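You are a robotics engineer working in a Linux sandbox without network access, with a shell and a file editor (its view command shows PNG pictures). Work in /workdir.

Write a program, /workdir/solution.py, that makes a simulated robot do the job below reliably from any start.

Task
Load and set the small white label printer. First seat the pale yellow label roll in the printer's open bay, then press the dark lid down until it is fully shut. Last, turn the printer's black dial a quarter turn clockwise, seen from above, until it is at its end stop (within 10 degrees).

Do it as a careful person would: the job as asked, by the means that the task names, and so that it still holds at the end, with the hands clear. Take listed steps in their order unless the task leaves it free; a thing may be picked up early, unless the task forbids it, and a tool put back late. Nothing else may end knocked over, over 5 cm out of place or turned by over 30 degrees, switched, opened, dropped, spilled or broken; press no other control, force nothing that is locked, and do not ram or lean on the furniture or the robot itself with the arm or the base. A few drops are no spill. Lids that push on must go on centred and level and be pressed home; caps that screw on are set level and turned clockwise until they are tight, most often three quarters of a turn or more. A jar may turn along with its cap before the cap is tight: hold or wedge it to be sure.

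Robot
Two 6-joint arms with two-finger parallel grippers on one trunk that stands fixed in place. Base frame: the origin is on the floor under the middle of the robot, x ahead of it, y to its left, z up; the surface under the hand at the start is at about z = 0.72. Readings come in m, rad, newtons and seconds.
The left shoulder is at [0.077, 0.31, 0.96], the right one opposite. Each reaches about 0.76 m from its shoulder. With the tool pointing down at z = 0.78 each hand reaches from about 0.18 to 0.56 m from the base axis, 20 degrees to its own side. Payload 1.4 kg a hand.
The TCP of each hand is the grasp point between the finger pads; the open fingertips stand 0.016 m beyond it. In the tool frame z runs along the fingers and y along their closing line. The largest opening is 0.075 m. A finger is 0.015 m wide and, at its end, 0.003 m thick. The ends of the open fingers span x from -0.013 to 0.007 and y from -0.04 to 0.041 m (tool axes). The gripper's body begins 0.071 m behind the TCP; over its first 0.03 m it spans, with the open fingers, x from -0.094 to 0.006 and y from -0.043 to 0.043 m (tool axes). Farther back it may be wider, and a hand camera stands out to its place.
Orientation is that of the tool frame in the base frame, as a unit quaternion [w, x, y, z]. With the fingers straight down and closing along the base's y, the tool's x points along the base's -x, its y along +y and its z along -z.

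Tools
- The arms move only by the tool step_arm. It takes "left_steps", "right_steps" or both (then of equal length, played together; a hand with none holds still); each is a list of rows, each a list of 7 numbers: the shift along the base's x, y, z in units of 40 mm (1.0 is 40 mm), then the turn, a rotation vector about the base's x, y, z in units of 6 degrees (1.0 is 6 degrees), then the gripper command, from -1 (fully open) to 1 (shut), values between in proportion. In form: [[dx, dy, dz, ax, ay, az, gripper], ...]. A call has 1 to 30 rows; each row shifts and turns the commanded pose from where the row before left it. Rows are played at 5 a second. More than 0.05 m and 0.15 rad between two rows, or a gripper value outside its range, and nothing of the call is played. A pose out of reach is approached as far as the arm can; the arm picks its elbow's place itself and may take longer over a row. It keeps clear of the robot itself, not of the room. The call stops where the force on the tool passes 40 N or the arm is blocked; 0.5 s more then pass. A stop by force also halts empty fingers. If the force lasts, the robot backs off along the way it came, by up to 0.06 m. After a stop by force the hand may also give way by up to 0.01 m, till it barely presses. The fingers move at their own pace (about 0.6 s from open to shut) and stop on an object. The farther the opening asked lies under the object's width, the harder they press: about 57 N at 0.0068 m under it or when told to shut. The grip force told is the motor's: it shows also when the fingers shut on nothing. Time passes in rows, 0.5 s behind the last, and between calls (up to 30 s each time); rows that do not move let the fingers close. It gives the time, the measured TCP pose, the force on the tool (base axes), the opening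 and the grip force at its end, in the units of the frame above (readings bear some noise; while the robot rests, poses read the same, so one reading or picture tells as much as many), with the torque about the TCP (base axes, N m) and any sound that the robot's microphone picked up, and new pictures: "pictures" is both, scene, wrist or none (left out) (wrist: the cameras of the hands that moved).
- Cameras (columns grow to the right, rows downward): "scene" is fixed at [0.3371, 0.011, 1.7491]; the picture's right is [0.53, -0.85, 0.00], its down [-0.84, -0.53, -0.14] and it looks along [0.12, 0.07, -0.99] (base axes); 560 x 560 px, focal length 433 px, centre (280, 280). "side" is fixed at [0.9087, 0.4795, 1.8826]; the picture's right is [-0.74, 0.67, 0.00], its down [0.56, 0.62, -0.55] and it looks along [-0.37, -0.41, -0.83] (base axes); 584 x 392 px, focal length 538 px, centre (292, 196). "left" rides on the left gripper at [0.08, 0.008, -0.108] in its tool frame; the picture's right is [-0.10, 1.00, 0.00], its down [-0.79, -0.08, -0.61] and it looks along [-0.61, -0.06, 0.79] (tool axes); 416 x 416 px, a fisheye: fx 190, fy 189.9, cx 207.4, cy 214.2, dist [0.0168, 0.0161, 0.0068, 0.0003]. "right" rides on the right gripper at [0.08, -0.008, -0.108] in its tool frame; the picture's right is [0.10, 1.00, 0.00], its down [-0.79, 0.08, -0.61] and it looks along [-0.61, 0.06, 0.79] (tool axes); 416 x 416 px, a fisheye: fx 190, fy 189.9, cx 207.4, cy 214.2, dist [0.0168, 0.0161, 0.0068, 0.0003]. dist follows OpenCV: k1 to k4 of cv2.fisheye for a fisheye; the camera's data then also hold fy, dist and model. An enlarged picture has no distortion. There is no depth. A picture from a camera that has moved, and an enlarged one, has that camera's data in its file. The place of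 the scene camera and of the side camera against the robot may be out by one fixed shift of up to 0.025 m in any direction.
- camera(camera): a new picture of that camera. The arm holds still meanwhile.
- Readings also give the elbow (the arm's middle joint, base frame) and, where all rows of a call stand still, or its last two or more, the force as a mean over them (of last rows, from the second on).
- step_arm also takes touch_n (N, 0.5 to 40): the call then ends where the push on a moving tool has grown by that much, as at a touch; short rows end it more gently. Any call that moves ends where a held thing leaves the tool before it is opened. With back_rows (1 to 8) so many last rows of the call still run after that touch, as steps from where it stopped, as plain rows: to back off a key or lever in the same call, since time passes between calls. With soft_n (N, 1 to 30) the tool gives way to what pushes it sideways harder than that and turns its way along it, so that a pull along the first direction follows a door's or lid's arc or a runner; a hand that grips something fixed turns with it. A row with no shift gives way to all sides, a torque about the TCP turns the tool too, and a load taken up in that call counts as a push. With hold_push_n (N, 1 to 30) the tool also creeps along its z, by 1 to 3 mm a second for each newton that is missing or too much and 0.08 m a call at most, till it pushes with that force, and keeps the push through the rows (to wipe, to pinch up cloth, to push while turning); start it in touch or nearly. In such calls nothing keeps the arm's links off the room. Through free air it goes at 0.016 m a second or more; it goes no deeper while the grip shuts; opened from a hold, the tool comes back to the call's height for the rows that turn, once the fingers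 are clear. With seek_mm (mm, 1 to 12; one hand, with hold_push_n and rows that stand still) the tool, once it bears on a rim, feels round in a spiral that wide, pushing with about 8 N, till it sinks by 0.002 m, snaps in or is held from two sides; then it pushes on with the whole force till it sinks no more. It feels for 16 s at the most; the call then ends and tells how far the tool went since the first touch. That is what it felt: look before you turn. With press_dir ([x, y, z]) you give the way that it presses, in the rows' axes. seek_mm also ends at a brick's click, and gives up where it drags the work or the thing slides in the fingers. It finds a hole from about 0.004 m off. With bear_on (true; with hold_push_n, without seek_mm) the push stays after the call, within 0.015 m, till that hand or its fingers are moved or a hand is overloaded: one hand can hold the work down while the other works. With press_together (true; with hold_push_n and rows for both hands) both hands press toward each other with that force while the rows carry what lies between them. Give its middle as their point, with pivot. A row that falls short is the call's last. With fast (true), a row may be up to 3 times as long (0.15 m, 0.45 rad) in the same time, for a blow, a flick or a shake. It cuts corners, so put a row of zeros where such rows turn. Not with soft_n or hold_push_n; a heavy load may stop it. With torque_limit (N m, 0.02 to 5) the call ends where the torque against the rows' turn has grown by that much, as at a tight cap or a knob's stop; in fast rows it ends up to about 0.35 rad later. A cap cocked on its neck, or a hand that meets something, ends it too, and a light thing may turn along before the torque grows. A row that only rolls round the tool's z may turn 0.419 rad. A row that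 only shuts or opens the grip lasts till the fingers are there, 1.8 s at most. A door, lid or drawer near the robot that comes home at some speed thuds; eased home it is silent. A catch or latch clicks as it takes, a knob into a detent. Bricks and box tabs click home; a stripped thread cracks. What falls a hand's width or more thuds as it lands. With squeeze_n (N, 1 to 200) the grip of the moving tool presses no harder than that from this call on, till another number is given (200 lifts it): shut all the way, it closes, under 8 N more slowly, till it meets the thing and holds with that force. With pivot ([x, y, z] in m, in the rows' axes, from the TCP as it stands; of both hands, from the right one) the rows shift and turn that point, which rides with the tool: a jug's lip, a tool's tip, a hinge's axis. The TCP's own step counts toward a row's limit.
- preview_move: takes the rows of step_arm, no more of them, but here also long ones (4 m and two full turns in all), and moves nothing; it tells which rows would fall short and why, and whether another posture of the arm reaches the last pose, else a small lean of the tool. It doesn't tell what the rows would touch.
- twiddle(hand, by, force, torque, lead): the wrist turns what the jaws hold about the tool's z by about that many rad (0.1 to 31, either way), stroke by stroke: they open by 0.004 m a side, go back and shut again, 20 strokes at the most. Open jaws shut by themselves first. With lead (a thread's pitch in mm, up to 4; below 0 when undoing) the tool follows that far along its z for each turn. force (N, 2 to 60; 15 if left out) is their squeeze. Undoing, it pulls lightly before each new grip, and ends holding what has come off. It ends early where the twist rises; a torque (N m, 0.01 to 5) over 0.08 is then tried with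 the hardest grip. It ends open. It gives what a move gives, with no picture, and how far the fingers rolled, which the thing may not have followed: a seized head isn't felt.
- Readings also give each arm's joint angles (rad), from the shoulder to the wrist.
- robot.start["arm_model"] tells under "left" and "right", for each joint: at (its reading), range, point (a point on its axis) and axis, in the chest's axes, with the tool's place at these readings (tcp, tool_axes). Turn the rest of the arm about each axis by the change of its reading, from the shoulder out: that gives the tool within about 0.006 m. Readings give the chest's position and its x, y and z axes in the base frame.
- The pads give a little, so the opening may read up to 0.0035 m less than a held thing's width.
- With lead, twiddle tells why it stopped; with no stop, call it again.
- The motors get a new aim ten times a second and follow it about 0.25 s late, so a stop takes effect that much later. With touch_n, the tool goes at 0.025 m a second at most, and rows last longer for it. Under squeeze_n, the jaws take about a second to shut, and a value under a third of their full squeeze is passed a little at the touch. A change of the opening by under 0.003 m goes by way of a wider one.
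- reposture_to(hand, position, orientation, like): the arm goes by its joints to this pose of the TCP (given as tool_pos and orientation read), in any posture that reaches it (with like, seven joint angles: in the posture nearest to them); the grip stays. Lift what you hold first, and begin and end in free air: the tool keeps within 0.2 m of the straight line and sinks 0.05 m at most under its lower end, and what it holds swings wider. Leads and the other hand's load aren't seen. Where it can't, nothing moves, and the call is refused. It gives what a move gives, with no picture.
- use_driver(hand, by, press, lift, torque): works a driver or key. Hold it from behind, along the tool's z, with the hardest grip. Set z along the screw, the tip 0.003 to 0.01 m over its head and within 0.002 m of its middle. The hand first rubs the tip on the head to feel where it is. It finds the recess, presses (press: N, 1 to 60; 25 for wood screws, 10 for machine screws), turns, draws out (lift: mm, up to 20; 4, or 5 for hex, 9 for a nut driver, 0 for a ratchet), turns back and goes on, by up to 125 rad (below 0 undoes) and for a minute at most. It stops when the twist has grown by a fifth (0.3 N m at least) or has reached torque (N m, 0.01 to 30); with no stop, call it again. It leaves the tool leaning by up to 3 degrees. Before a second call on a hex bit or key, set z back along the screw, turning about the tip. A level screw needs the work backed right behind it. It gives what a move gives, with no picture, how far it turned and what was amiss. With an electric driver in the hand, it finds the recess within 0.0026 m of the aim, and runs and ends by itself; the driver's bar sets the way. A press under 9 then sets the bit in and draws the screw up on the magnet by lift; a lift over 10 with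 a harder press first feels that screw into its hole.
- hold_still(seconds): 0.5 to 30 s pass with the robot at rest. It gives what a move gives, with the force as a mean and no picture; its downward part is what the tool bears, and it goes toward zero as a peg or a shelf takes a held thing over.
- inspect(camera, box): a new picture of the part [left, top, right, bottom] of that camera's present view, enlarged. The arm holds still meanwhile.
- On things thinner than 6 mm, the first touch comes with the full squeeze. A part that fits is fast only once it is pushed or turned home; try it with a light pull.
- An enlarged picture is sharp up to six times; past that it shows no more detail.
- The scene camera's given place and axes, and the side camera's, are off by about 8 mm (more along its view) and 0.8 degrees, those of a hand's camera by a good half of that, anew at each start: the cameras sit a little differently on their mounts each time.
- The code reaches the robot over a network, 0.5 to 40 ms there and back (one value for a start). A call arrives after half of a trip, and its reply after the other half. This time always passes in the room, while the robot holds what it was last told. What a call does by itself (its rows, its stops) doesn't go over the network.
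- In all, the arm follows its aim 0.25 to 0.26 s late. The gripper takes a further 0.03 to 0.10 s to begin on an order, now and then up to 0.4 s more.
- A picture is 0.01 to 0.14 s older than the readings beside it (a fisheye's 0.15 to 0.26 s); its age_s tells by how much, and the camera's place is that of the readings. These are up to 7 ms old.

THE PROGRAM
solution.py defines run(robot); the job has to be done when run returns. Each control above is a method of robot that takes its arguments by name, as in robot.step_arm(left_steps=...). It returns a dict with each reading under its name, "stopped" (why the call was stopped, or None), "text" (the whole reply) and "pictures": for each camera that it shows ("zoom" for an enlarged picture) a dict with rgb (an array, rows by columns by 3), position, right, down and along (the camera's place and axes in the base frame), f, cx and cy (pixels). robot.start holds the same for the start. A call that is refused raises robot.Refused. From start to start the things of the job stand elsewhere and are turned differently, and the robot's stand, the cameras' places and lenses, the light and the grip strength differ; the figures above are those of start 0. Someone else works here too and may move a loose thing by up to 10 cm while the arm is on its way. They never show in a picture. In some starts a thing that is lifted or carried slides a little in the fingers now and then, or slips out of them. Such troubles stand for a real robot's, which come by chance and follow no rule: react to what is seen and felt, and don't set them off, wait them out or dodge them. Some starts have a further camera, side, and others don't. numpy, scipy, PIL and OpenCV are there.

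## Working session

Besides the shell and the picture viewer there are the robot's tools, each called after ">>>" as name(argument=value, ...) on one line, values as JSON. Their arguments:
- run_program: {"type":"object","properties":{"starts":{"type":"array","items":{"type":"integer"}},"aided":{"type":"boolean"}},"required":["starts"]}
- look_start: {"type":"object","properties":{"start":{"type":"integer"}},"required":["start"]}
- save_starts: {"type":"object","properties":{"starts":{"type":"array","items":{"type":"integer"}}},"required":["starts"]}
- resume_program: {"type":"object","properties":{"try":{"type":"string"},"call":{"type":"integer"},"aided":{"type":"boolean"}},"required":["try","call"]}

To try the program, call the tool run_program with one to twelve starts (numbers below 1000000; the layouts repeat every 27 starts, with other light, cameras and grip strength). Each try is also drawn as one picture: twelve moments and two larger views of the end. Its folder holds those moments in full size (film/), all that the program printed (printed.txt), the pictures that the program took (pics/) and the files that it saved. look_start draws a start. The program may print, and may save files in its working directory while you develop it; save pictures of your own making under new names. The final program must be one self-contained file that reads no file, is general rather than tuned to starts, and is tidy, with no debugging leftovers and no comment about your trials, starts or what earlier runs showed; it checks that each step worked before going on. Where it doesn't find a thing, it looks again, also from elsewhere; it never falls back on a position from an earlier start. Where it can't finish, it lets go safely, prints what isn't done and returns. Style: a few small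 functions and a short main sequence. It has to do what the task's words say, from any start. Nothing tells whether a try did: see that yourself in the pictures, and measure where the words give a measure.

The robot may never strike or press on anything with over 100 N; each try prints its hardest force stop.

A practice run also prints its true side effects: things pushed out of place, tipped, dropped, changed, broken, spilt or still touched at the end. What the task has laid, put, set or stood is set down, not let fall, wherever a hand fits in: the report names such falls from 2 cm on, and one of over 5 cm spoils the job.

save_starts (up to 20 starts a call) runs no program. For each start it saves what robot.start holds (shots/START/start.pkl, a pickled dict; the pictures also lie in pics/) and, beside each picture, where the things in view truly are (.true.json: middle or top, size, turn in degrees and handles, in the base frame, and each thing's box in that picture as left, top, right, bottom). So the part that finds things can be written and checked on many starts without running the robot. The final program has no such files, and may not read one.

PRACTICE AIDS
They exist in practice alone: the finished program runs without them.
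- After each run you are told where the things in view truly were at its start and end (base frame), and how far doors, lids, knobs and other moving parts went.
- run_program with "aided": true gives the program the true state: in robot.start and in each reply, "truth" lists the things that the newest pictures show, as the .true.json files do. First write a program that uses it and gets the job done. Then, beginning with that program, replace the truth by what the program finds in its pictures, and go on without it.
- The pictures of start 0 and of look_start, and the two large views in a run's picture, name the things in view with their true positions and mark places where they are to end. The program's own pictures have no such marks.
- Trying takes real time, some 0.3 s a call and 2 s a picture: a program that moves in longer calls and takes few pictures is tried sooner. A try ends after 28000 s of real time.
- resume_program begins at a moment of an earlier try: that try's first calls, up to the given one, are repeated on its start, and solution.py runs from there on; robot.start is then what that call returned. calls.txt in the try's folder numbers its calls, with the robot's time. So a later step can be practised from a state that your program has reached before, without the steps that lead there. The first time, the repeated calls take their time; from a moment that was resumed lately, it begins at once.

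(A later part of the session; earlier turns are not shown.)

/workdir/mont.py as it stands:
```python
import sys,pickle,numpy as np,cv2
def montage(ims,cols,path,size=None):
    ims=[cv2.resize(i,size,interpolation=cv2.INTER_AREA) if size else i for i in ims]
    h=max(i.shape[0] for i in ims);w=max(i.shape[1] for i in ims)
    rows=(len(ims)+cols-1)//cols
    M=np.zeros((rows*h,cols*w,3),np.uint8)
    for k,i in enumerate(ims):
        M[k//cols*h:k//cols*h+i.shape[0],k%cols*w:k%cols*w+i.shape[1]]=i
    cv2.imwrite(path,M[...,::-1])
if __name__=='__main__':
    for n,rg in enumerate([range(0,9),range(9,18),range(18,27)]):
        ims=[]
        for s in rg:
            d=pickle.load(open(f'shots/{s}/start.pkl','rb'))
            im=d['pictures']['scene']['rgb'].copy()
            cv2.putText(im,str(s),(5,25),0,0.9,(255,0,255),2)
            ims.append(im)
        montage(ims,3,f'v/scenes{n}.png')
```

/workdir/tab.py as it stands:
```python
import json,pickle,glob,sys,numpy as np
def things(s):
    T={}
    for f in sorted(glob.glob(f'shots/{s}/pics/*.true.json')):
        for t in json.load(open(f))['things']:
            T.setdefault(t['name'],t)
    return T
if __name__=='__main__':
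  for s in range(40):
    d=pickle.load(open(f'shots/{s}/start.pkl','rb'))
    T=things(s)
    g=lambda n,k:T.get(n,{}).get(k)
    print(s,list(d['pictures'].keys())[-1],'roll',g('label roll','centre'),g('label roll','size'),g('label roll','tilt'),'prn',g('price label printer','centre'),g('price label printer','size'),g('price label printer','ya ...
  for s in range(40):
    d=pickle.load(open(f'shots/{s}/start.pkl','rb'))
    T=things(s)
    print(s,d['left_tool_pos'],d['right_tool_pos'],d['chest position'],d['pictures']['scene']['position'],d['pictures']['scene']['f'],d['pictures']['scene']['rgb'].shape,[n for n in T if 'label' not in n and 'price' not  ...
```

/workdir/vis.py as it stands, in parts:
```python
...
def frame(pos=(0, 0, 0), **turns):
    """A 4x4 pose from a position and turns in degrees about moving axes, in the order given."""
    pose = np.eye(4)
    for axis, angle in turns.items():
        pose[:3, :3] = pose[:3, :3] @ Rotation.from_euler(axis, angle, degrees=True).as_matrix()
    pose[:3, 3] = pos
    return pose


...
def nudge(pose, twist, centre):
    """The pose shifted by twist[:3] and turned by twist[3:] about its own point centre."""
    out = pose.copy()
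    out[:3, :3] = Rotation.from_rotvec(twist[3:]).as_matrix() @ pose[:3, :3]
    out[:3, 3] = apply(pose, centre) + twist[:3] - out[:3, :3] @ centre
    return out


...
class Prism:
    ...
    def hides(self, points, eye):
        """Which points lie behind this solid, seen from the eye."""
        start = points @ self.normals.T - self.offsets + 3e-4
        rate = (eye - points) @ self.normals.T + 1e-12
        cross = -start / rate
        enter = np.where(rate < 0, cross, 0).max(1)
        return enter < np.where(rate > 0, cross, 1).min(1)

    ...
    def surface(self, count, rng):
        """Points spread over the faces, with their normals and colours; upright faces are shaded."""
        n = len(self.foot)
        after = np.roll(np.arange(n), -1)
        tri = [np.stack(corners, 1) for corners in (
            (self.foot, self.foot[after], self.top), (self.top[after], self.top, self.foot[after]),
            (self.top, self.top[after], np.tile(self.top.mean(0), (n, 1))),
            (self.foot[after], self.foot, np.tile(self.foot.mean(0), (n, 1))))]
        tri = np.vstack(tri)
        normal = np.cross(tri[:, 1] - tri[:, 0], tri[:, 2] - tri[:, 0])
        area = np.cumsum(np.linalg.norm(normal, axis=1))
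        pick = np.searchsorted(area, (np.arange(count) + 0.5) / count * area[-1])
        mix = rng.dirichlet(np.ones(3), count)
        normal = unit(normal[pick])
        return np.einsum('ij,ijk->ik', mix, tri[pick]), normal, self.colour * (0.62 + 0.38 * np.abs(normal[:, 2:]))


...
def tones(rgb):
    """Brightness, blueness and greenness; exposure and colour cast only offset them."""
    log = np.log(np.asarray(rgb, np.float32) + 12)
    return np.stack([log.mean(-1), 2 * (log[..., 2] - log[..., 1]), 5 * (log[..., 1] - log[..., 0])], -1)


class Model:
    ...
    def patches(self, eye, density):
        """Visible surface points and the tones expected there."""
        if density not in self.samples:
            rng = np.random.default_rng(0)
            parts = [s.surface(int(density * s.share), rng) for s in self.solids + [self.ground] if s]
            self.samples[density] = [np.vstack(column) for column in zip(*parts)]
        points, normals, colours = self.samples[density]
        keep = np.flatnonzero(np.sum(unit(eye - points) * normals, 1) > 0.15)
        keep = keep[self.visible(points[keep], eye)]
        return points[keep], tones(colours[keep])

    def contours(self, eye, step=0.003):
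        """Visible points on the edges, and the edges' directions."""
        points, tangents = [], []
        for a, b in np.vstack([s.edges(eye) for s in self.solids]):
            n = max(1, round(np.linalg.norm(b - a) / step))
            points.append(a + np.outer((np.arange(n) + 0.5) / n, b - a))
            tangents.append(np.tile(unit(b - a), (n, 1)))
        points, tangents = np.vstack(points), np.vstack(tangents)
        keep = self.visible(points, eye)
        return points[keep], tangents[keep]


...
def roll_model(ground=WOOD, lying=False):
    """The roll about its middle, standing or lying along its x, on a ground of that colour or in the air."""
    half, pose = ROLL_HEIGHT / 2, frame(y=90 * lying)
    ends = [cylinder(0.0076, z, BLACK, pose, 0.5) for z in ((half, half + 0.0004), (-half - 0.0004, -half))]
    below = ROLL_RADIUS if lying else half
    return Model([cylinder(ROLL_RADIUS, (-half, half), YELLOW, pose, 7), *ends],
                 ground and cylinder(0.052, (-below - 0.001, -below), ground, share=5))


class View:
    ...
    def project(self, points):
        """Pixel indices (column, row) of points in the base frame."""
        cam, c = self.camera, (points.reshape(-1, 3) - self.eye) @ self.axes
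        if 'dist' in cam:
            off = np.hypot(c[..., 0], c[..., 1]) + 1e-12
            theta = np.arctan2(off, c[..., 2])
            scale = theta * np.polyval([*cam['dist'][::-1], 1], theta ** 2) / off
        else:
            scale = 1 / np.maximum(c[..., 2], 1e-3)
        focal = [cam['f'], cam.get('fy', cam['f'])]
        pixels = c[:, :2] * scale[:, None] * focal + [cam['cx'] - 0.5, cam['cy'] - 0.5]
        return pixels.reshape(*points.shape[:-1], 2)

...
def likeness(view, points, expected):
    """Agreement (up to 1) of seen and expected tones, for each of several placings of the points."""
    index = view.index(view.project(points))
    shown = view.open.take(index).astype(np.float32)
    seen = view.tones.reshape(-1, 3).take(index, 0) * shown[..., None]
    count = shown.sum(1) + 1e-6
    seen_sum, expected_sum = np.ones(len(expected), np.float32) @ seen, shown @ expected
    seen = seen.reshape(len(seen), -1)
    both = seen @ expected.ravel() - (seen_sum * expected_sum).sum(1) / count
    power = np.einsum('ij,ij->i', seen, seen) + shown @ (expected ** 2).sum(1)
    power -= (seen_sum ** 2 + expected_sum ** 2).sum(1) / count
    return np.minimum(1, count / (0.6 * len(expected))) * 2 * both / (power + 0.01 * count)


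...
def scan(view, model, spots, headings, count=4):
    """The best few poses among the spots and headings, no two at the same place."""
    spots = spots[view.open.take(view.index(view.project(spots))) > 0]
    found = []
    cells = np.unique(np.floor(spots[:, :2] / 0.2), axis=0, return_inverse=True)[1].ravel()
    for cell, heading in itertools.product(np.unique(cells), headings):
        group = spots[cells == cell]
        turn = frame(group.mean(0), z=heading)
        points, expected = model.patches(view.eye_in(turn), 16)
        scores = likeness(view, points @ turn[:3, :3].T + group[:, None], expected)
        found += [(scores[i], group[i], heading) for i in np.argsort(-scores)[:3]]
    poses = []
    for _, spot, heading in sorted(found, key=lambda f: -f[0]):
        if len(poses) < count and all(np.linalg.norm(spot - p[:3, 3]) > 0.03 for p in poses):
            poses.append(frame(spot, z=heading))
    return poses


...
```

```bash
cd /workdir; cat > core.py <<'E'
"""Seat the label roll in the printer's bay, shut the lid and turn the dial to its end stop."""
import itertools

import cv2
import numpy as np
from scipy.ndimage import map_coordinates
from scipy.spatial.transform import Rotation

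COUNTER_Z = 0.72
WORK_CENTRE, WORK_HALF = (0.52, 0.0), (0.34, 0.5)

# Printer frame: origin under its middle, x to its right, y toward the hinge, z up.
DECK_Z, RIM_Z = 0.0495, 0.078
BAY, BAY_HALF = np.array([0.0, 0.0365, 0.012]), np.array([0.06, 0.045])
HINGE = np.array([0.0, 0.087, 0.082])
LID_LENGTH, LID_OPEN = 0.1015, 105.0
DIAL = np.array([-0.025, -0.0537, DECK_Z])
DISC_TOP, RIDGE_TOP, DIAL_STOP = 0.0065, 0.0208, 60.0
ROLL_RADIUS, ROLL_HEIGHT = 0.026, 0.045

# Tool frame: a finger's sections (z, x of its back edge, thickness) and its outline as the hand's camera sees it.
MAX_OPEN = 0.075
FINGERTIP = np.array([0.002, 0.0, 0.016])
FINGER = np.array([(0.016, -0.002, 0.003), (0.005, -0.013, 0.0055), (-0.0065, -0.026, 0.007), (-0.028, -0.05, 0.015),
                   (-0.045, -0.07, 0.023), (-0.052, -0.094, 0.025), (-0.07, -0.094, 0.027)])
FINGER_OUTLINE = 0.001 * np.array([(5, 23.7, -48), (5, 14.5, -26.5), (5, 6.7, -6.5), (5, 5.5, 3), (5, 2.7, 17.2),
                                   (2, 0.4, 17.2), (-7, -1.2, 6), (-19, -0.4, -6.5), (-45, 2.2, -29)])

WHITE, BLACK, SLATE, BLUE = (215, 212, 203), (38, 37, 35), (58, 57, 66), (85, 145, 190)
YELLOW, CORE, WOOD = (234, 225, 159), (55, 52, 42), (180, 150, 100)
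SIDE_LIGHT = np.array([0.62, 0.55, 0.44])


class Trouble(Exception):
    """A step did not go as it should."""


# ---------------------------------------------------------------- geometry

def frame(pos=(0, 0, 0), **turns):
    """A 4x4 pose from a position and turns in degrees about moving axes, in the order given."""
    pose = np.eye(4)
    if turns:
        pose[:3, :3] = Rotation.from_euler(''.join(turns).upper(), [list(turns.values())], degrees=True).as_matrix()[0]
    pose[:3, 3] = pos
    return pose


def tool_frame(pos, heading, tilt, lean=0):
    """The tool pointing down, its tip swung by tilt toward the heading and by lean to the left of that."""
    return frame(pos, z=heading, x=lean, y=180 - tilt)


def shifted(pose, shift):
    return frame(shift) @ pose


def raised(pose, height):
    return shifted(pose, (0, 0, height))


def apply(pose, points):
    return np.asarray(points) @ pose[:3, :3].T + pose[:3, 3]


def nudge(pose, twist, centre):
    """The pose shifted by twist[:3] and turned by twist[3:] about its own point centre."""
    out = pose.copy()
    out[:3, :3] = Rotation.from_rotvec(twist[3:]).as_matrix() @ pose[:3, :3]
    out[:3, 3] = apply(pose, centre) + twist[:3] - out[:3, :3] @ centre
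    return out


def between(start, end):
    """The shift and the rotation vector that lead from one pose to another."""
    return np.r_[end[:3, 3] - start[:3, 3], Rotation.from_matrix(end[:3, :3] @ start[:3, :3].T).as_rotvec()]


def unit(v):
    return v / (np.linalg.norm(v, axis=-1, keepdims=True) + 1e-12)


def bearing(v):
    return np.degrees(np.arctan2(v[1], v[0]))


def wrap(angle):
    return (angle + 180) % 360 - 180


def grid(centre, half, step):
    xs, ys = (np.arange(c - h, c + h + 1e-9, step) for c, h in zip(centre, np.broadcast_to(half, 2)))
    return np.array([(x, y, centre[2]) for x in xs for y in ys])


def tones(rgb):
    """Brightness, blueness and greenness; exposure and colour cast only offset them."""
    r, g, b = np.moveaxis(np.log(np.asarray(rgb, np.float32) + 12), -1, 0)
    return np.stack([(r + g + b) / 3, 2 * (b - g), 5 * (g - r)], -1)


def along_lines(lines, step):
    """Points about a step apart on straight lines given by their ends, and the lines' directions there."""
    span = lines[:, 1] - lines[:, 0]
    counts = np.maximum(1, np.rint(np.linalg.norm(span, axis=1) / step)).astype(int)
    which = np.repeat(np.arange(len(lines)), counts)
    part = np.concatenate([(np.arange(n) + 0.5) / n for n in counts])
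    return lines[which, 0] + part[:, None] * span[which], unit(span)[which]


class Prism:
    """A convex outline between two heights, placed by a pose; share weighs it in comparisons of colour."""

    def __init__(self, outline, heights, colour, pose=None, share=1.0):
        pose = frame() if pose is None else pose
        self.colour, self.share = np.array(colour, float), share
        self.foot, self.top = (apply(pose, [(*p, z) for p in outline]) for z in heights)
        up = pose[:3, 2]
        self.normals = np.vstack([unit(np.cross(np.roll(self.foot, -1, 0) - self.foot, up)), up, -up])
        self.offsets = np.sum(self.normals * np.vstack([self.foot, self.top[0], self.foot[0]]), 1)

    def distance(self, points):
        beyond = self.normals @ points.T - self.offsets[:, None]
        side, end = beyond[:-2].max(0), beyond[-2:].max(0)
        return np.where((side > 0) & (end > 0), np.hypot(side, end), np.maximum(side, end))

    def hides(self, points, eye):
        """Which points lie behind this solid, seen from the eye."""
        rate = self.normals @ (eye - points).T + 1e-12
        cross = (self.offsets[:, None] - 3e-4 - self.normals @ points.T) / rate
        return np.where(rate < 0, cross, 0).max(0) < np.where(rate > 0, cross, 1).min(0)

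    def edges(self, eye):
        """The ends of the edges that can show from the eye; a round side shows only its silhouette."""
        facing = (self.normals @ eye > self.offsets)[:-2]
        upright = (facing != np.roll(facing, 1)) | (len(facing) == 4)
        rings = [np.stack([ring, np.roll(ring, -1, 0)], 1) for ring in (self.foot, self.top)]
        return np.vstack(rings + [np.stack([self.foot, self.top], 1)[upright]])

    def surface(self, density, rng):
        """Points spread over the faces, with their normals and their colours in light from above."""
        foot, top = self.foot, self.top
        foot_on, top_on = np.roll(foot, -1, 0), np.roll(top, -1, 0)
        triangles = np.vstack([np.stack(np.broadcast_arrays(*corners), 1) for corners in (
            (foot, foot_on, top), (top_on, top, foot_on), (top, top_on, top.mean(0)), (foot_on, foot, foot.mean(0)))])
        normals = np.cross(triangles[:, 1] - triangles[:, 0], triangles[:, 2] - triangles[:, 0])
        area, count = np.cumsum(np.linalg.norm(normals, axis=1)), int(density * self.share) + 1
        pick = np.searchsorted(area, (np.arange(count) + 0.5) / count * area[-1])
        points = np.einsum('ij,ijk->ik', rng.dirichlet(np.ones(3), count), triangles[pick])
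        normals = unit(normals[pick])
        return points, normals, self.colour * (SIDE_LIGHT + (1 - SIDE_LIGHT) * np.clip(normals[:, 2:], 0, 1))


def box(x, y, z, colour, pose=None, share=1.0):
    return Prism([(x[0], y[0]), (x[1], y[0]), (x[1], y[1]), (x[0], y[1])], z, colour, pose, share)


def cylinder(radius, z, colour, pose=None, share=1.0):
    angle = np.linspace(0, 2 * np.pi, 32, endpoint=False)
    return Prism(radius * np.c_[np.cos(angle), np.sin(angle)], z, colour, pose, share)


# ---------------------------------------------------------------- models of the things

class Model:
    """A thing's solids and the patch of ground around it."""

    def __init__(self, solids, ground=None, step=0.003):
        self.solids, self.ground, self.step, self.samples = solids, ground, step, {}
        self.centre = np.mean([np.vstack([s.foot, s.top]).mean(0) for s in solids], 0)

    def clearance(self, points):
        return min(s.distance(points).min() for s in self.solids)

    def visible(self, points, eye):
        return ~np.any([s.hides(points, eye) for s in self.solids], 0)

    def patches(self, eye, density):
        """Visible surface points and the tones expected there."""
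        if density not in self.samples:
            rng = np.random.default_rng(0)
            parts = [s.surface(density, rng) for s in [*self.solids, self.ground] if s]
            self.samples[density] = [np.vstack(column) for column in zip(*parts)]
        points, normals, colours = self.samples[density]
        keep = np.flatnonzero(np.sum(unit(eye - points) * normals, 1) > 0.15)
        keep = keep[self.visible(points[keep], eye)]
        return points[keep], tones(colours[keep])

    def contours(self, eye):
        """Visible points on the edges, and the edges' directions."""
        points, tangents = along_lines(np.vstack([s.edges(eye) for s in self.solids]), self.step)
        keep = self.visible(points, eye)
        return points[keep], tangents[keep]


class Fingers:
    """The dark outline of the two open fingers against whatever lies behind them."""
    centre = np.zeros(3)

    def __init__(self, opening):
        line = FINGER_OUTLINE + (0, opening / 2, 0)
        lines = [np.stack([one[:-1], one[1:]], 1) for one in (line, line[::-1] * (1, -1, 1))]
        self.points, self.tangents = along_lines(np.vstack(lines), 0.002)

    def contours(self, eye):
        return self.points, self.tangents

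    def patches(self, eye, density):
        out = unit(np.cross(self.tangents, eye - self.points))
        points = np.vstack([self.points + gap * out for gap in (-0.0012, 0.0012, 0.003)])
        return points, tones(np.repeat([BLACK, (150, 145, 135), (150, 145, 135)], len(out), 0))


def lid_frame(angle):
    return frame(HINGE, x=-angle)


def printer_model(lid):
    wide, deep, high = (-0.065, 0.065), (-0.0085, 0.0815), (0, RIM_Z)
    return Model([box(wide, (-0.0865, -0.0135), (0, DECK_Z), WHITE, share=5),
                  box(wide, (-0.0135, -0.0085), high, WHITE), box(wide, (0.0815, 0.0865), high, WHITE),
                  box((-0.065, -0.06), deep, high, WHITE), box((0.06, 0.065), deep, high, WHITE),
                  box((-0.06, 0.06), deep, (0, BAY[2]), WHITE, share=2),
                  box((0.0238, 0.0532), (-0.066, -0.0468), (DECK_Z, 0.0603), BLUE, share=1.2),
                  cylinder(0.0145, (0, DISC_TOP), BLACK, frame(DIAL), 1.2),
                  box((-0.016, 0.016), (-0.099, -0.09), (0.0025, 0.016), SLATE, lid_frame(lid), 0.1),
                  box(wide, (-LID_LENGTH, 0), (-0.0025, 0.0025), SLATE, lid_frame(lid), 3)],
                 box((-0.095, 0.095), (-0.12, 0.07), (-0.001, 0), WOOD, share=5))


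def dial_model():
    """The dial on its deck, its white mark pointing along y."""
    return Model([cylinder(0.0145, (0, DISC_TOP), BLACK, share=4),
                  box((-0.0032, 0.0032), (-0.0132, 0.0132), (DISC_TOP, RIDGE_TOP), (55, 54, 52), share=6),
                  box((-0.0012, 0.0012), (0.0035, 0.0126), (RIDGE_TOP, RIDGE_TOP + 1e-4), WHITE, share=0.8)],
                 cylinder(0.024, (-0.001, 0), (170, 168, 160), share=10), step=0.001)


def roll_model(ground=WOOD, lying=False):
    """The roll about its middle, standing or lying along its x, on a ground of that colour or in the air."""
    half, pose = ROLL_HEIGHT / 2, frame(y=90 * lying)
    ends = [cylinder(0.0076, z, CORE, pose, 0.5) for z in ((half, half + 4e-4), (-half - 4e-4, -half))]
    below = ROLL_RADIUS if lying else half
    return Model([cylinder(ROLL_RADIUS, (-half, half), YELLOW, pose, 7), *ends],
                 ground and cylinder(0.052, (-below - 0.001, -below), ground, share=5), step=0.002)


def hand_parts(opening):
    """Points on the two fingers, the gripper's body and its camera, in the tool frame."""
    heights = np.arange(0.016, -0.071, -0.004)
    back, thick = (np.interp(-heights, -FINGER[:, 0], FINGER[:, k]) for k in (1, 2))
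    finger = np.array([(x, opening / 2 + y, z) for z, b, t in zip(heights, back, thick)
                       for x in np.linspace(b, 0.007, 4) for y in (0, t)])
    body = np.array(list(itertools.product(np.linspace(-0.094, 0.006, 5), np.linspace(-0.055, 0.055, 5), (-0.068, -0.1))))
    cube = apply(frame((0.092, 0, -0.124), y=-37.5), list(itertools.product((-0.012, 0.012), (-0.02, 0, 0.02), (-0.012, 0.012))))
    stalk = np.linspace((0, 0, -0.119), (0.08, 0, -0.119), 9)
    return [finger, finger * (1, -1, 1), body, np.vstack([cube, stalk])]


# ---------------------------------------------------------------- fitting models to pictures

def camera_pose(picture):
    pose = frame(picture['position'])
    pose[:3, :3] = Rotation.from_matrix(np.column_stack([picture[k] for k in ('right', 'down', 'along')])).as_matrix()
    return pose


class View:
    """A picture, the pose of its camera and a mask of the part that shows the room."""

    def __init__(self, picture, pose):
        self.camera, self.pose = picture, pose
        self.rgb = np.asarray(picture['rgb'], np.float32)
        self.tones = tones(cv2.GaussianBlur(self.rgb, (0, 0), 0.8))
        self.open = np.zeros(self.rgb.shape[:2], np.uint8)
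        self.open[3:-3, 3:-3] = 1
        if 'dist' in picture:
            rows, cols = np.indices(self.open.shape)
            self.open[np.hypot(cols - picture['cx'], rows - picture['cy']) > 1.14 * picture['f']] = 0

    def project(self, points):
        """Pixel indices (column, row) of points in the base frame."""
        cam = self.camera
        x, y, z = self.pose[:3, :3].T @ (points.reshape(-1, 3) - self.pose[:3, 3]).T
        if 'dist' in cam:
            off = np.sqrt(x * x + y * y) + 1e-12
            theta = np.arctan2(off, z)
            scale = theta * np.polyval([*cam['dist'][::-1], 1], theta ** 2) / off
        else:
            scale = 1 / np.maximum(z, 1e-3)
        pixels = x * scale * cam['f'] + cam['cx'], y * scale * cam.get('fy', cam['f']) + cam['cy']
        return np.stack(pixels, -1).reshape(*points.shape[:-1], 2) - 0.5

    def index(self, pixels):
        height, width = self.open.shape
        cols, rows = (np.clip(pixels[..., k] + 0.5, 0, n - 1).astype(np.int32) for k, n in enumerate((width, height)))
        return rows * width + cols

    def shows(self, points):
        return self.open.take(self.index(self.project(points))) > 0

    def cover(self, points):
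        """Leave out of every comparison what lies behind the convex body around these points."""
        hull = cv2.convexHull(np.clip(self.project(points), -3000, 3000).astype(np.int32))
        cv2.fillConvexPoly(self.open, hull, 0)
        cv2.polylines(self.open, [hull], True, 0, 5)

    def sample(self, pixels):
        at = [pixels[..., 1], pixels[..., 0]]
        return np.stack([map_coordinates(self.rgb[..., k], at, order=1, mode='nearest') for k in range(3)], -1)

    def eye_in(self, pose):
        return apply(np.linalg.inv(pose), self.pose[:3, 3])

    def box_around(self, point, radius):
        """The box of pixels around a ball, for an enlarged picture."""
        pixels = self.project(point + radius * np.vstack([self.pose[:3, :2].T, -self.pose[:3, :2].T]))
        corners = np.clip([pixels.min(0), pixels.max(0) + 1], 0, self.open.shape[::-1])
        return [int(v) for v in corners.ravel()]


def likeness(view, points, expected):
    """Agreement (up to 1) of seen and expected tones, for each of several placings of the points."""
    index = view.index(view.project(points))
    shown = view.open.take(index).astype(np.float32)
    seen = view.tones.reshape(-1, 3).take(index, 0) * shown[..., None]
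    count = shown.sum(1) + 1e-6
    seen_sum, expected_sum = np.ones(len(expected), np.float32) @ seen, shown @ expected
    seen = seen.reshape(len(seen), -1)
    both = seen @ expected.ravel() - (seen_sum * expected_sum).sum(1) / count
    power = np.einsum('ij,ij->i', seen, seen) + shown @ (expected ** 2).sum(1)
    power -= (seen_sum ** 2 + expected_sum ** 2).sum(1) / count
    return np.minimum(1, count / (0.5 * len(expected) + 1)) * 2 * both / (power + 0.01 * count)


def likeness_at(view, model, pose):
    points, expected = model.patches(view.eye_in(pose), 120)
    return likeness(view, apply(pose, points)[None], expected)[0]


def scan(view, model, spots, headings, count):
    """The best few poses among the spots and headings, no two at the same place."""
    spots = spots[view.shows(spots)]
    cells = np.floor(spots[:, :2] / 0.2) @ (1, 1000)
    found = []
    for cell, heading in itertools.product(np.unique(cells), headings):
        group = spots[cells == cell]
        pose = frame(group.mean(0), z=heading)
        points, expected = model.patches(view.eye_in(pose), 16)
        scores = likeness(view, points @ pose[:3, :3].T + group[:, None], expected)
        found += [(scores[i], group[i], heading) for i in np.argsort(-scores)[:10]]
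    poses = []
    for _, spot, heading in sorted(found, key=lambda f: -f[0]):
        if len(poses) < count and all(np.linalg.norm(spot - p[:3, 3]) > 0.03 for p in poses):
            poses.append(frame(spot, z=heading))
    return poses


def search(view, model, pose, spread):
    """The pose near the given one whose colours agree best with the picture, by a cross-entropy search."""
    rng = np.random.default_rng(0)
    mean, cov = np.zeros(6), np.diag(np.square(spread) + 1e-12)
    for step in range(10):
        if step % 4 == 0:
            points, expected = model.patches(view.eye_in(nudge(pose, mean, model.centre)), 50)
            points = (points - model.centre) @ pose[:3, :3].T
        twists = rng.multivariate_normal(mean, cov, 1200 if step == 0 else 300)
        turned = points @ Rotation.from_rotvec(twists[:, 3:]).as_matrix().transpose(0, 2, 1)
        scores = likeness(view, turned + (apply(pose, model.centre) + twists[:, :3])[:, None], expected)
        scores -= 0.002 * np.sum((twists / (np.asarray(spread) + 1e-5)) ** 2, 1)
        best = twists[np.argsort(-scores)[:25]]
        mean, cov = best.mean(0), 0.3 * cov + 0.9 * np.cov(best.T)
    return nudge(pose, mean, model.centre)


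def edge_offsets(view, points, tangents, reach):
    """For each contour point: its pixel, its normal, the way to the picture's edge and the trust in that (0 to 1)."""
    pixels = view.project(points)
    along = unit(view.project(points + 1e-4 * tangents) - pixels)
    normals = along[:, ::-1] * (1, -1)
    steps = np.arange(-reach - 1, reach + 1.01, 0.5)
    line = pixels[:, None] + steps[:, None] * normals[:, None]
    profile = np.sqrt(5 + np.mean([view.sample(line + k * along[:, None]) for k in (-1.5, 0, 1.5)], 0))
    slope = np.linalg.norm(profile[:, 2:] - profile[:, :-2], axis=2)
    before, here, after, steps = slope[:, :-2], slope[:, 1:-1], slope[:, 2:], steps[2:-2]
    peaks = here * ((here >= before) & (here > after))
    at = np.arange(len(points)), np.argmax(peaks * np.exp(-0.5 * (steps / (0.6 * reach)) ** 2), 1)
    fraction = (after[at] - before[at]) / (np.abs(2 * here[at] - before[at] - after[at]) + 1e-6)
    trust = np.where(view.open.take(view.index(line)).all(1), np.minimum(peaks[at] / 1.2, 1), np.nan)
    return pixels, normals, steps[at[1]] + 0.25 * np.clip(fraction, -1, 1), trust


def align(view, model, pose, guess, spread):
    """The pose that puts the model's edges on the picture's, and the share of its edges that then match."""
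    stiffness = (np.asarray(spread) + 1e-6) ** -2
    for reach in (8, 6, 5, 4, 3, 3, 2, 2):
        points, tangents = model.contours(view.eye_in(pose))
        pixels, normals, offset, trust = edge_offsets(view, apply(pose, points), tangents @ pose[:3, :3].T, reach)
        moved = [view.project(apply(nudge(pose, 1e-5 * e, model.centre), points)) for e in np.eye(6)]
        slope = np.stack([np.sum((m - pixels) * normals, 1) / 1e-5 for m in moved], 1)
        strayed = between(guess @ frame(model.centre), pose @ frame(model.centre))
        step = np.zeros(6)
        for _ in range(8):
            weight = 0.3 * np.nan_to_num(trust) / (1 + ((offset - slope @ step) / (0.35 * reach)) ** 2) ** 2
            step = np.linalg.solve((slope.T * weight) @ slope + np.diag(stiffness),
                                   (slope.T * weight) @ offset - stiffness * strayed)
        pose = nudge(pose, step, model.centre)
    matched = (np.abs(offset - slope @ step) < 1.2) & (trust > 0.2)
    return pose, matched.sum() / max(np.isfinite(trust).sum(), 0.3 * len(points), 1)


def fit(view, model, guess, spread):
    """The model's pose near the guess, and how well its edges and colours match the picture (up to 1)."""
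    fits = [align(view, model, start, guess, spread) for start in (guess, search(view, model, guess, spread))]
    return max(((pose, edges * likeness_at(view, model, pose)) for pose, edges in fits), key=lambda f: f[1])


def find(view, model, spots, headings, spread, count=4):
    """The best fit of the model among the spots and headings."""
    fits = [fit(view, model, pose, spread) for pose in scan(view, model, spots, headings, count)]
    return max(fits, key=lambda f: f[1], default=(None, 0.0))
E
cat > dev.py <<'E'
from core import *
import pickle,time
from mont import montage
def overlay(view,model,pose,scale=2,col=(255,0,255),im=None):
    if im is None:
        im=view.rgb.copy();im[view.open==0]*=0.7
        im=cv2.resize(im.astype(np.uint8),None,fx=scale,fy=scale,interpolation=cv2.INTER_CUBIC)
    p,_=model.contours(view.eye_in(pose))
    for u,v in (view.project(apply(pose,p))+.5)*scale-.5:
        if abs(u)<5000 and abs(v)<5000: cv2.circle(im,(int(round(u*8)),int(round(v*8))),7,col,-1,cv2.LINE_AA,3)
    return im
def toolpose(r,s):
    q=r[s+'_orientation'];T=np.eye(4);T[:3,:3]=Rotation.from_quat([*q[1:],q[0]]).as_matrix();T[:3,3]=r[s+'_tool_pos'];return T
def show6(T):
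    return '%s mm %s deg'%(np.round(T[:3,3]*1000,1),np.round(np.degrees(Rotation.from_matrix(T[:3,:3]).as_rotvec()),1))
def true_printer(T):
    t=T['price label printer'];return frame([*t['centre'][:2],.72],z=t['yaw'])
def V(p):return View(p,camera_pose(p))
E
cat > t4.py <<'E'
from dev import *
from tab import things
import sys
M=printer_model(105);Rm=roll_model()
for s in map(int,sys.argv[1:]):
    d=pickle.load(open(f'shots/{s}/start.pkl','rb'));T=things(s)
    for c in ('scene','side'):
        if c=='side' and s%4:continue
        v=V(d['pictures'][c]);t=time.time()
        res=sorted([fit(v,M,p,[.01,.01,.01,.01,.01,.15]) for p in scan(v,M,grid((.52,0,.72),(.34,.5),.016),range(0,360,20),3)],key=lambda r:-r[1])
        p=res[0][0];t1=time.time()-t
        e=np.linalg.inv(true_printer(T))@p
        rr=sorted([fit(v,Rm,r,[.005,.005,.005,0,0,0]) for r in scan(v,Rm,grid((.52,0,.7425),(.34,.5),.006),[0],4)],key=lambda r:-r[1])
        fi=[]
        if c=='scene':
          for h in('left','right'):
            tool=toolpose(d,h);f,q=fit(V(d['pictures'][h]),Fingers(d[h+'_gripper_width']),tool,[.004]*3+[.004]*3);fi+=[round(float(q),2),np.round((np.linalg.inv(tool)@f)[:3,3]*1000,1).tolist()]
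        print(s,c,np.round([r[1] for r in res],2),np.round((p-true_printer(T))[:3,3]*1000),'%.1f'%np.degrees(np.arctan2(e[1,0],e[0,0])),'| roll',np.round([r[1] for r in rr[:3]],2),np.round((rr[0][0][:3,3]-T['label roll']['centre'])*1000),'t %.1f %.1f'%(t1,time.time()-t-t1),fi,flush=True)
E
export OMP_NUM_THREADS=1 OPENBLAS_NUM_THREADS=1; (python3 t4.py 0 1 2 3 13 15 22 26 > a.txt &) ; python3 t4.py 28 29 30 36 37 39 8; sleep 5; cat a.txt
```

```text
28 scene [0.63 0.22 0.15] [-13.   3. -13.] 0.4 | roll [0.75 0.26 0.26] [-6.  6.  4.] t 5.3 3.0 [0.69, [-6.0, 3.3, -2.0], 0.55, [-1.4, 2.3, 6.1]]
28 side [0.61 0.58 0.18] [-33.  18.  -1.] -0.7 | roll [0.62 0.31 0.19] [-29.  20.   1.] t 5.0 2.3 []
29 scene [0.69 0.68 0.21] [10.  4. -8.] -0.0 | roll [0.78 0.23 0.22] [9. 5. 1.] t 4.6 3.0 [0.56, [4.0, 1.9, -3.9], 0.56, [-2.8, 5.6, -3.3]]
30 scene [0.74 0.14 0.11] [16. 10. -2.] -0.8 | roll [0.71 0.2  0.19] [19. 14.  2.] t 5.0 3.3 [0.57, [2.1, 1.7, -6.2], 0.36, [-9.6, 2.1, 5.2]]
36 scene [0.78 0.77 0.23] [-22.  11.  -1.] 0.0 | roll [0.72 0.2  0.13] [-23.  12.   1.] t 4.5 3.2 [0.58, [-2.2, -2.6, -1.1], 0.46, [0.5, 0.1, -3.6]]
36 side [0.69 0.19 0.17] [ 7.  6. 15.] 0.8 | roll [0.65 0.26 0.22] [-3.  3.  2.] t 5.0 1.7 []
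37 scene [0.61 0.26 0.25] [-2.  5. 17.] 0.4 | roll [0.73 0.18 0.15] [3. 9. 2.] t 4.5 3.0 [0.57, [0.9, 2.8, 1.1], 0.34, [3.8, -0.2, 2.0]]
39 scene [0.59 0.3  0.15] [5. 2. 4.] 0.8 | roll [0.73 0.18 0.13] [3. 5. 3.] t 4.8 3.2 [0.41, [5.6, 1.0, -5.5], 0.54, [3.0, 3.6, 5.2]]
8 scene [0.7  0.12 0.1 ] [ 12. -27.   8.] -0.4 | roll [0.73 0.25 0.18] [ 18. -23.   4.] t 4.4 2.9 [0.64, [4.0, -1.4, -1.6], 0.37, [4.1, 5.9, -5.5]]
8 side [0.69 0.28 0.23] [ -4. -12.   7.] -0.3 | roll [0.71 0.32 0.29] [ -3. -12.   3.] t 4.9 2.0 []
0 scene [0.7  0.7  0.25] [ 10. -10.  18.] -0.2 | roll [0.75 0.28 0.27] [16. -7.  2.] t 5.2 3.2 [0.59, [-7.8, -3.0, 4.1], 0.51, [2.8, -0.6, -1.8]]
0 side [0.73 0.72 0.28] [-0.  1. 13.] -0.0 | roll [0.69 0.34 0.24] [-2.  1.  2.] t 5.5 1.9 []
1 scene [0.77 0.26 0.24] [-1.  1. 20.] 0.5 | roll [0.74 0.32 0.25] [0. 4. 3.] t 5.3 2.9 [0.68, [0.5, -1.3, 3.1], 0.47, [0.2, 2.2, -2.1]]
2 scene [0.72 0.19 0.1 ] [ 4. 17. 12.] 0.5 | roll [0.72 0.31 0.26] [ 5. 18.  2.] t 5.1 3.0 [0.59, [3.6, 2.5, -1.7], 0.51, [0.1, -2.7, 2.3]]
3 scene [0.74 0.21 0.15] [-21.   3.   1.] 0.8 | roll [0.71 0.32 0.21] [-22.   7.   1.] t 5.2 3.1 [0.66, [0.6, 1.4, -5.3], 0.49, [1.3, 4.6, 1.0]]
13 scene [0.67 0.19 0.17] [26. -2. 12.] 0.4 | roll [0.64 0.29 0.16] [30. -1.  2.] t 5.4 3.1 [0.65, [-6.2, -2.2, 3.2], 0.5, [-1.3, 0.8, 4.3]]
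15 scene [0.51 0.19 0.15] [ 4.  9. -2.] 0.7 | roll [0.78 0.24 0.22] [3. 7. 3.] t 4.9 3.1 [0.68, [-2.4, -0.4, -1.2], 0.51, [-3.1, 0.7, 4.1]]
22 scene [0.69 0.25 0.13] [-7.  1. 19.] 0.7 | roll [0.76 0.29 0.26] [-4.  3.  4.] t 4.9 2.9 [0.69, [-3.3, 1.6, 0.1], 0.48, [0.1, -4.1, -1.0]]
26 scene [0.78 0.2  0.2 ] [-2.  7.  6.] 0.5 | roll [0.69 0.26 0.15] [-2. 10.  2.] t 4.8 3.1 [0.64, [-4.1, 1.9, 6.2], 0.43, [1.0, -1.9, -3.3]]
```

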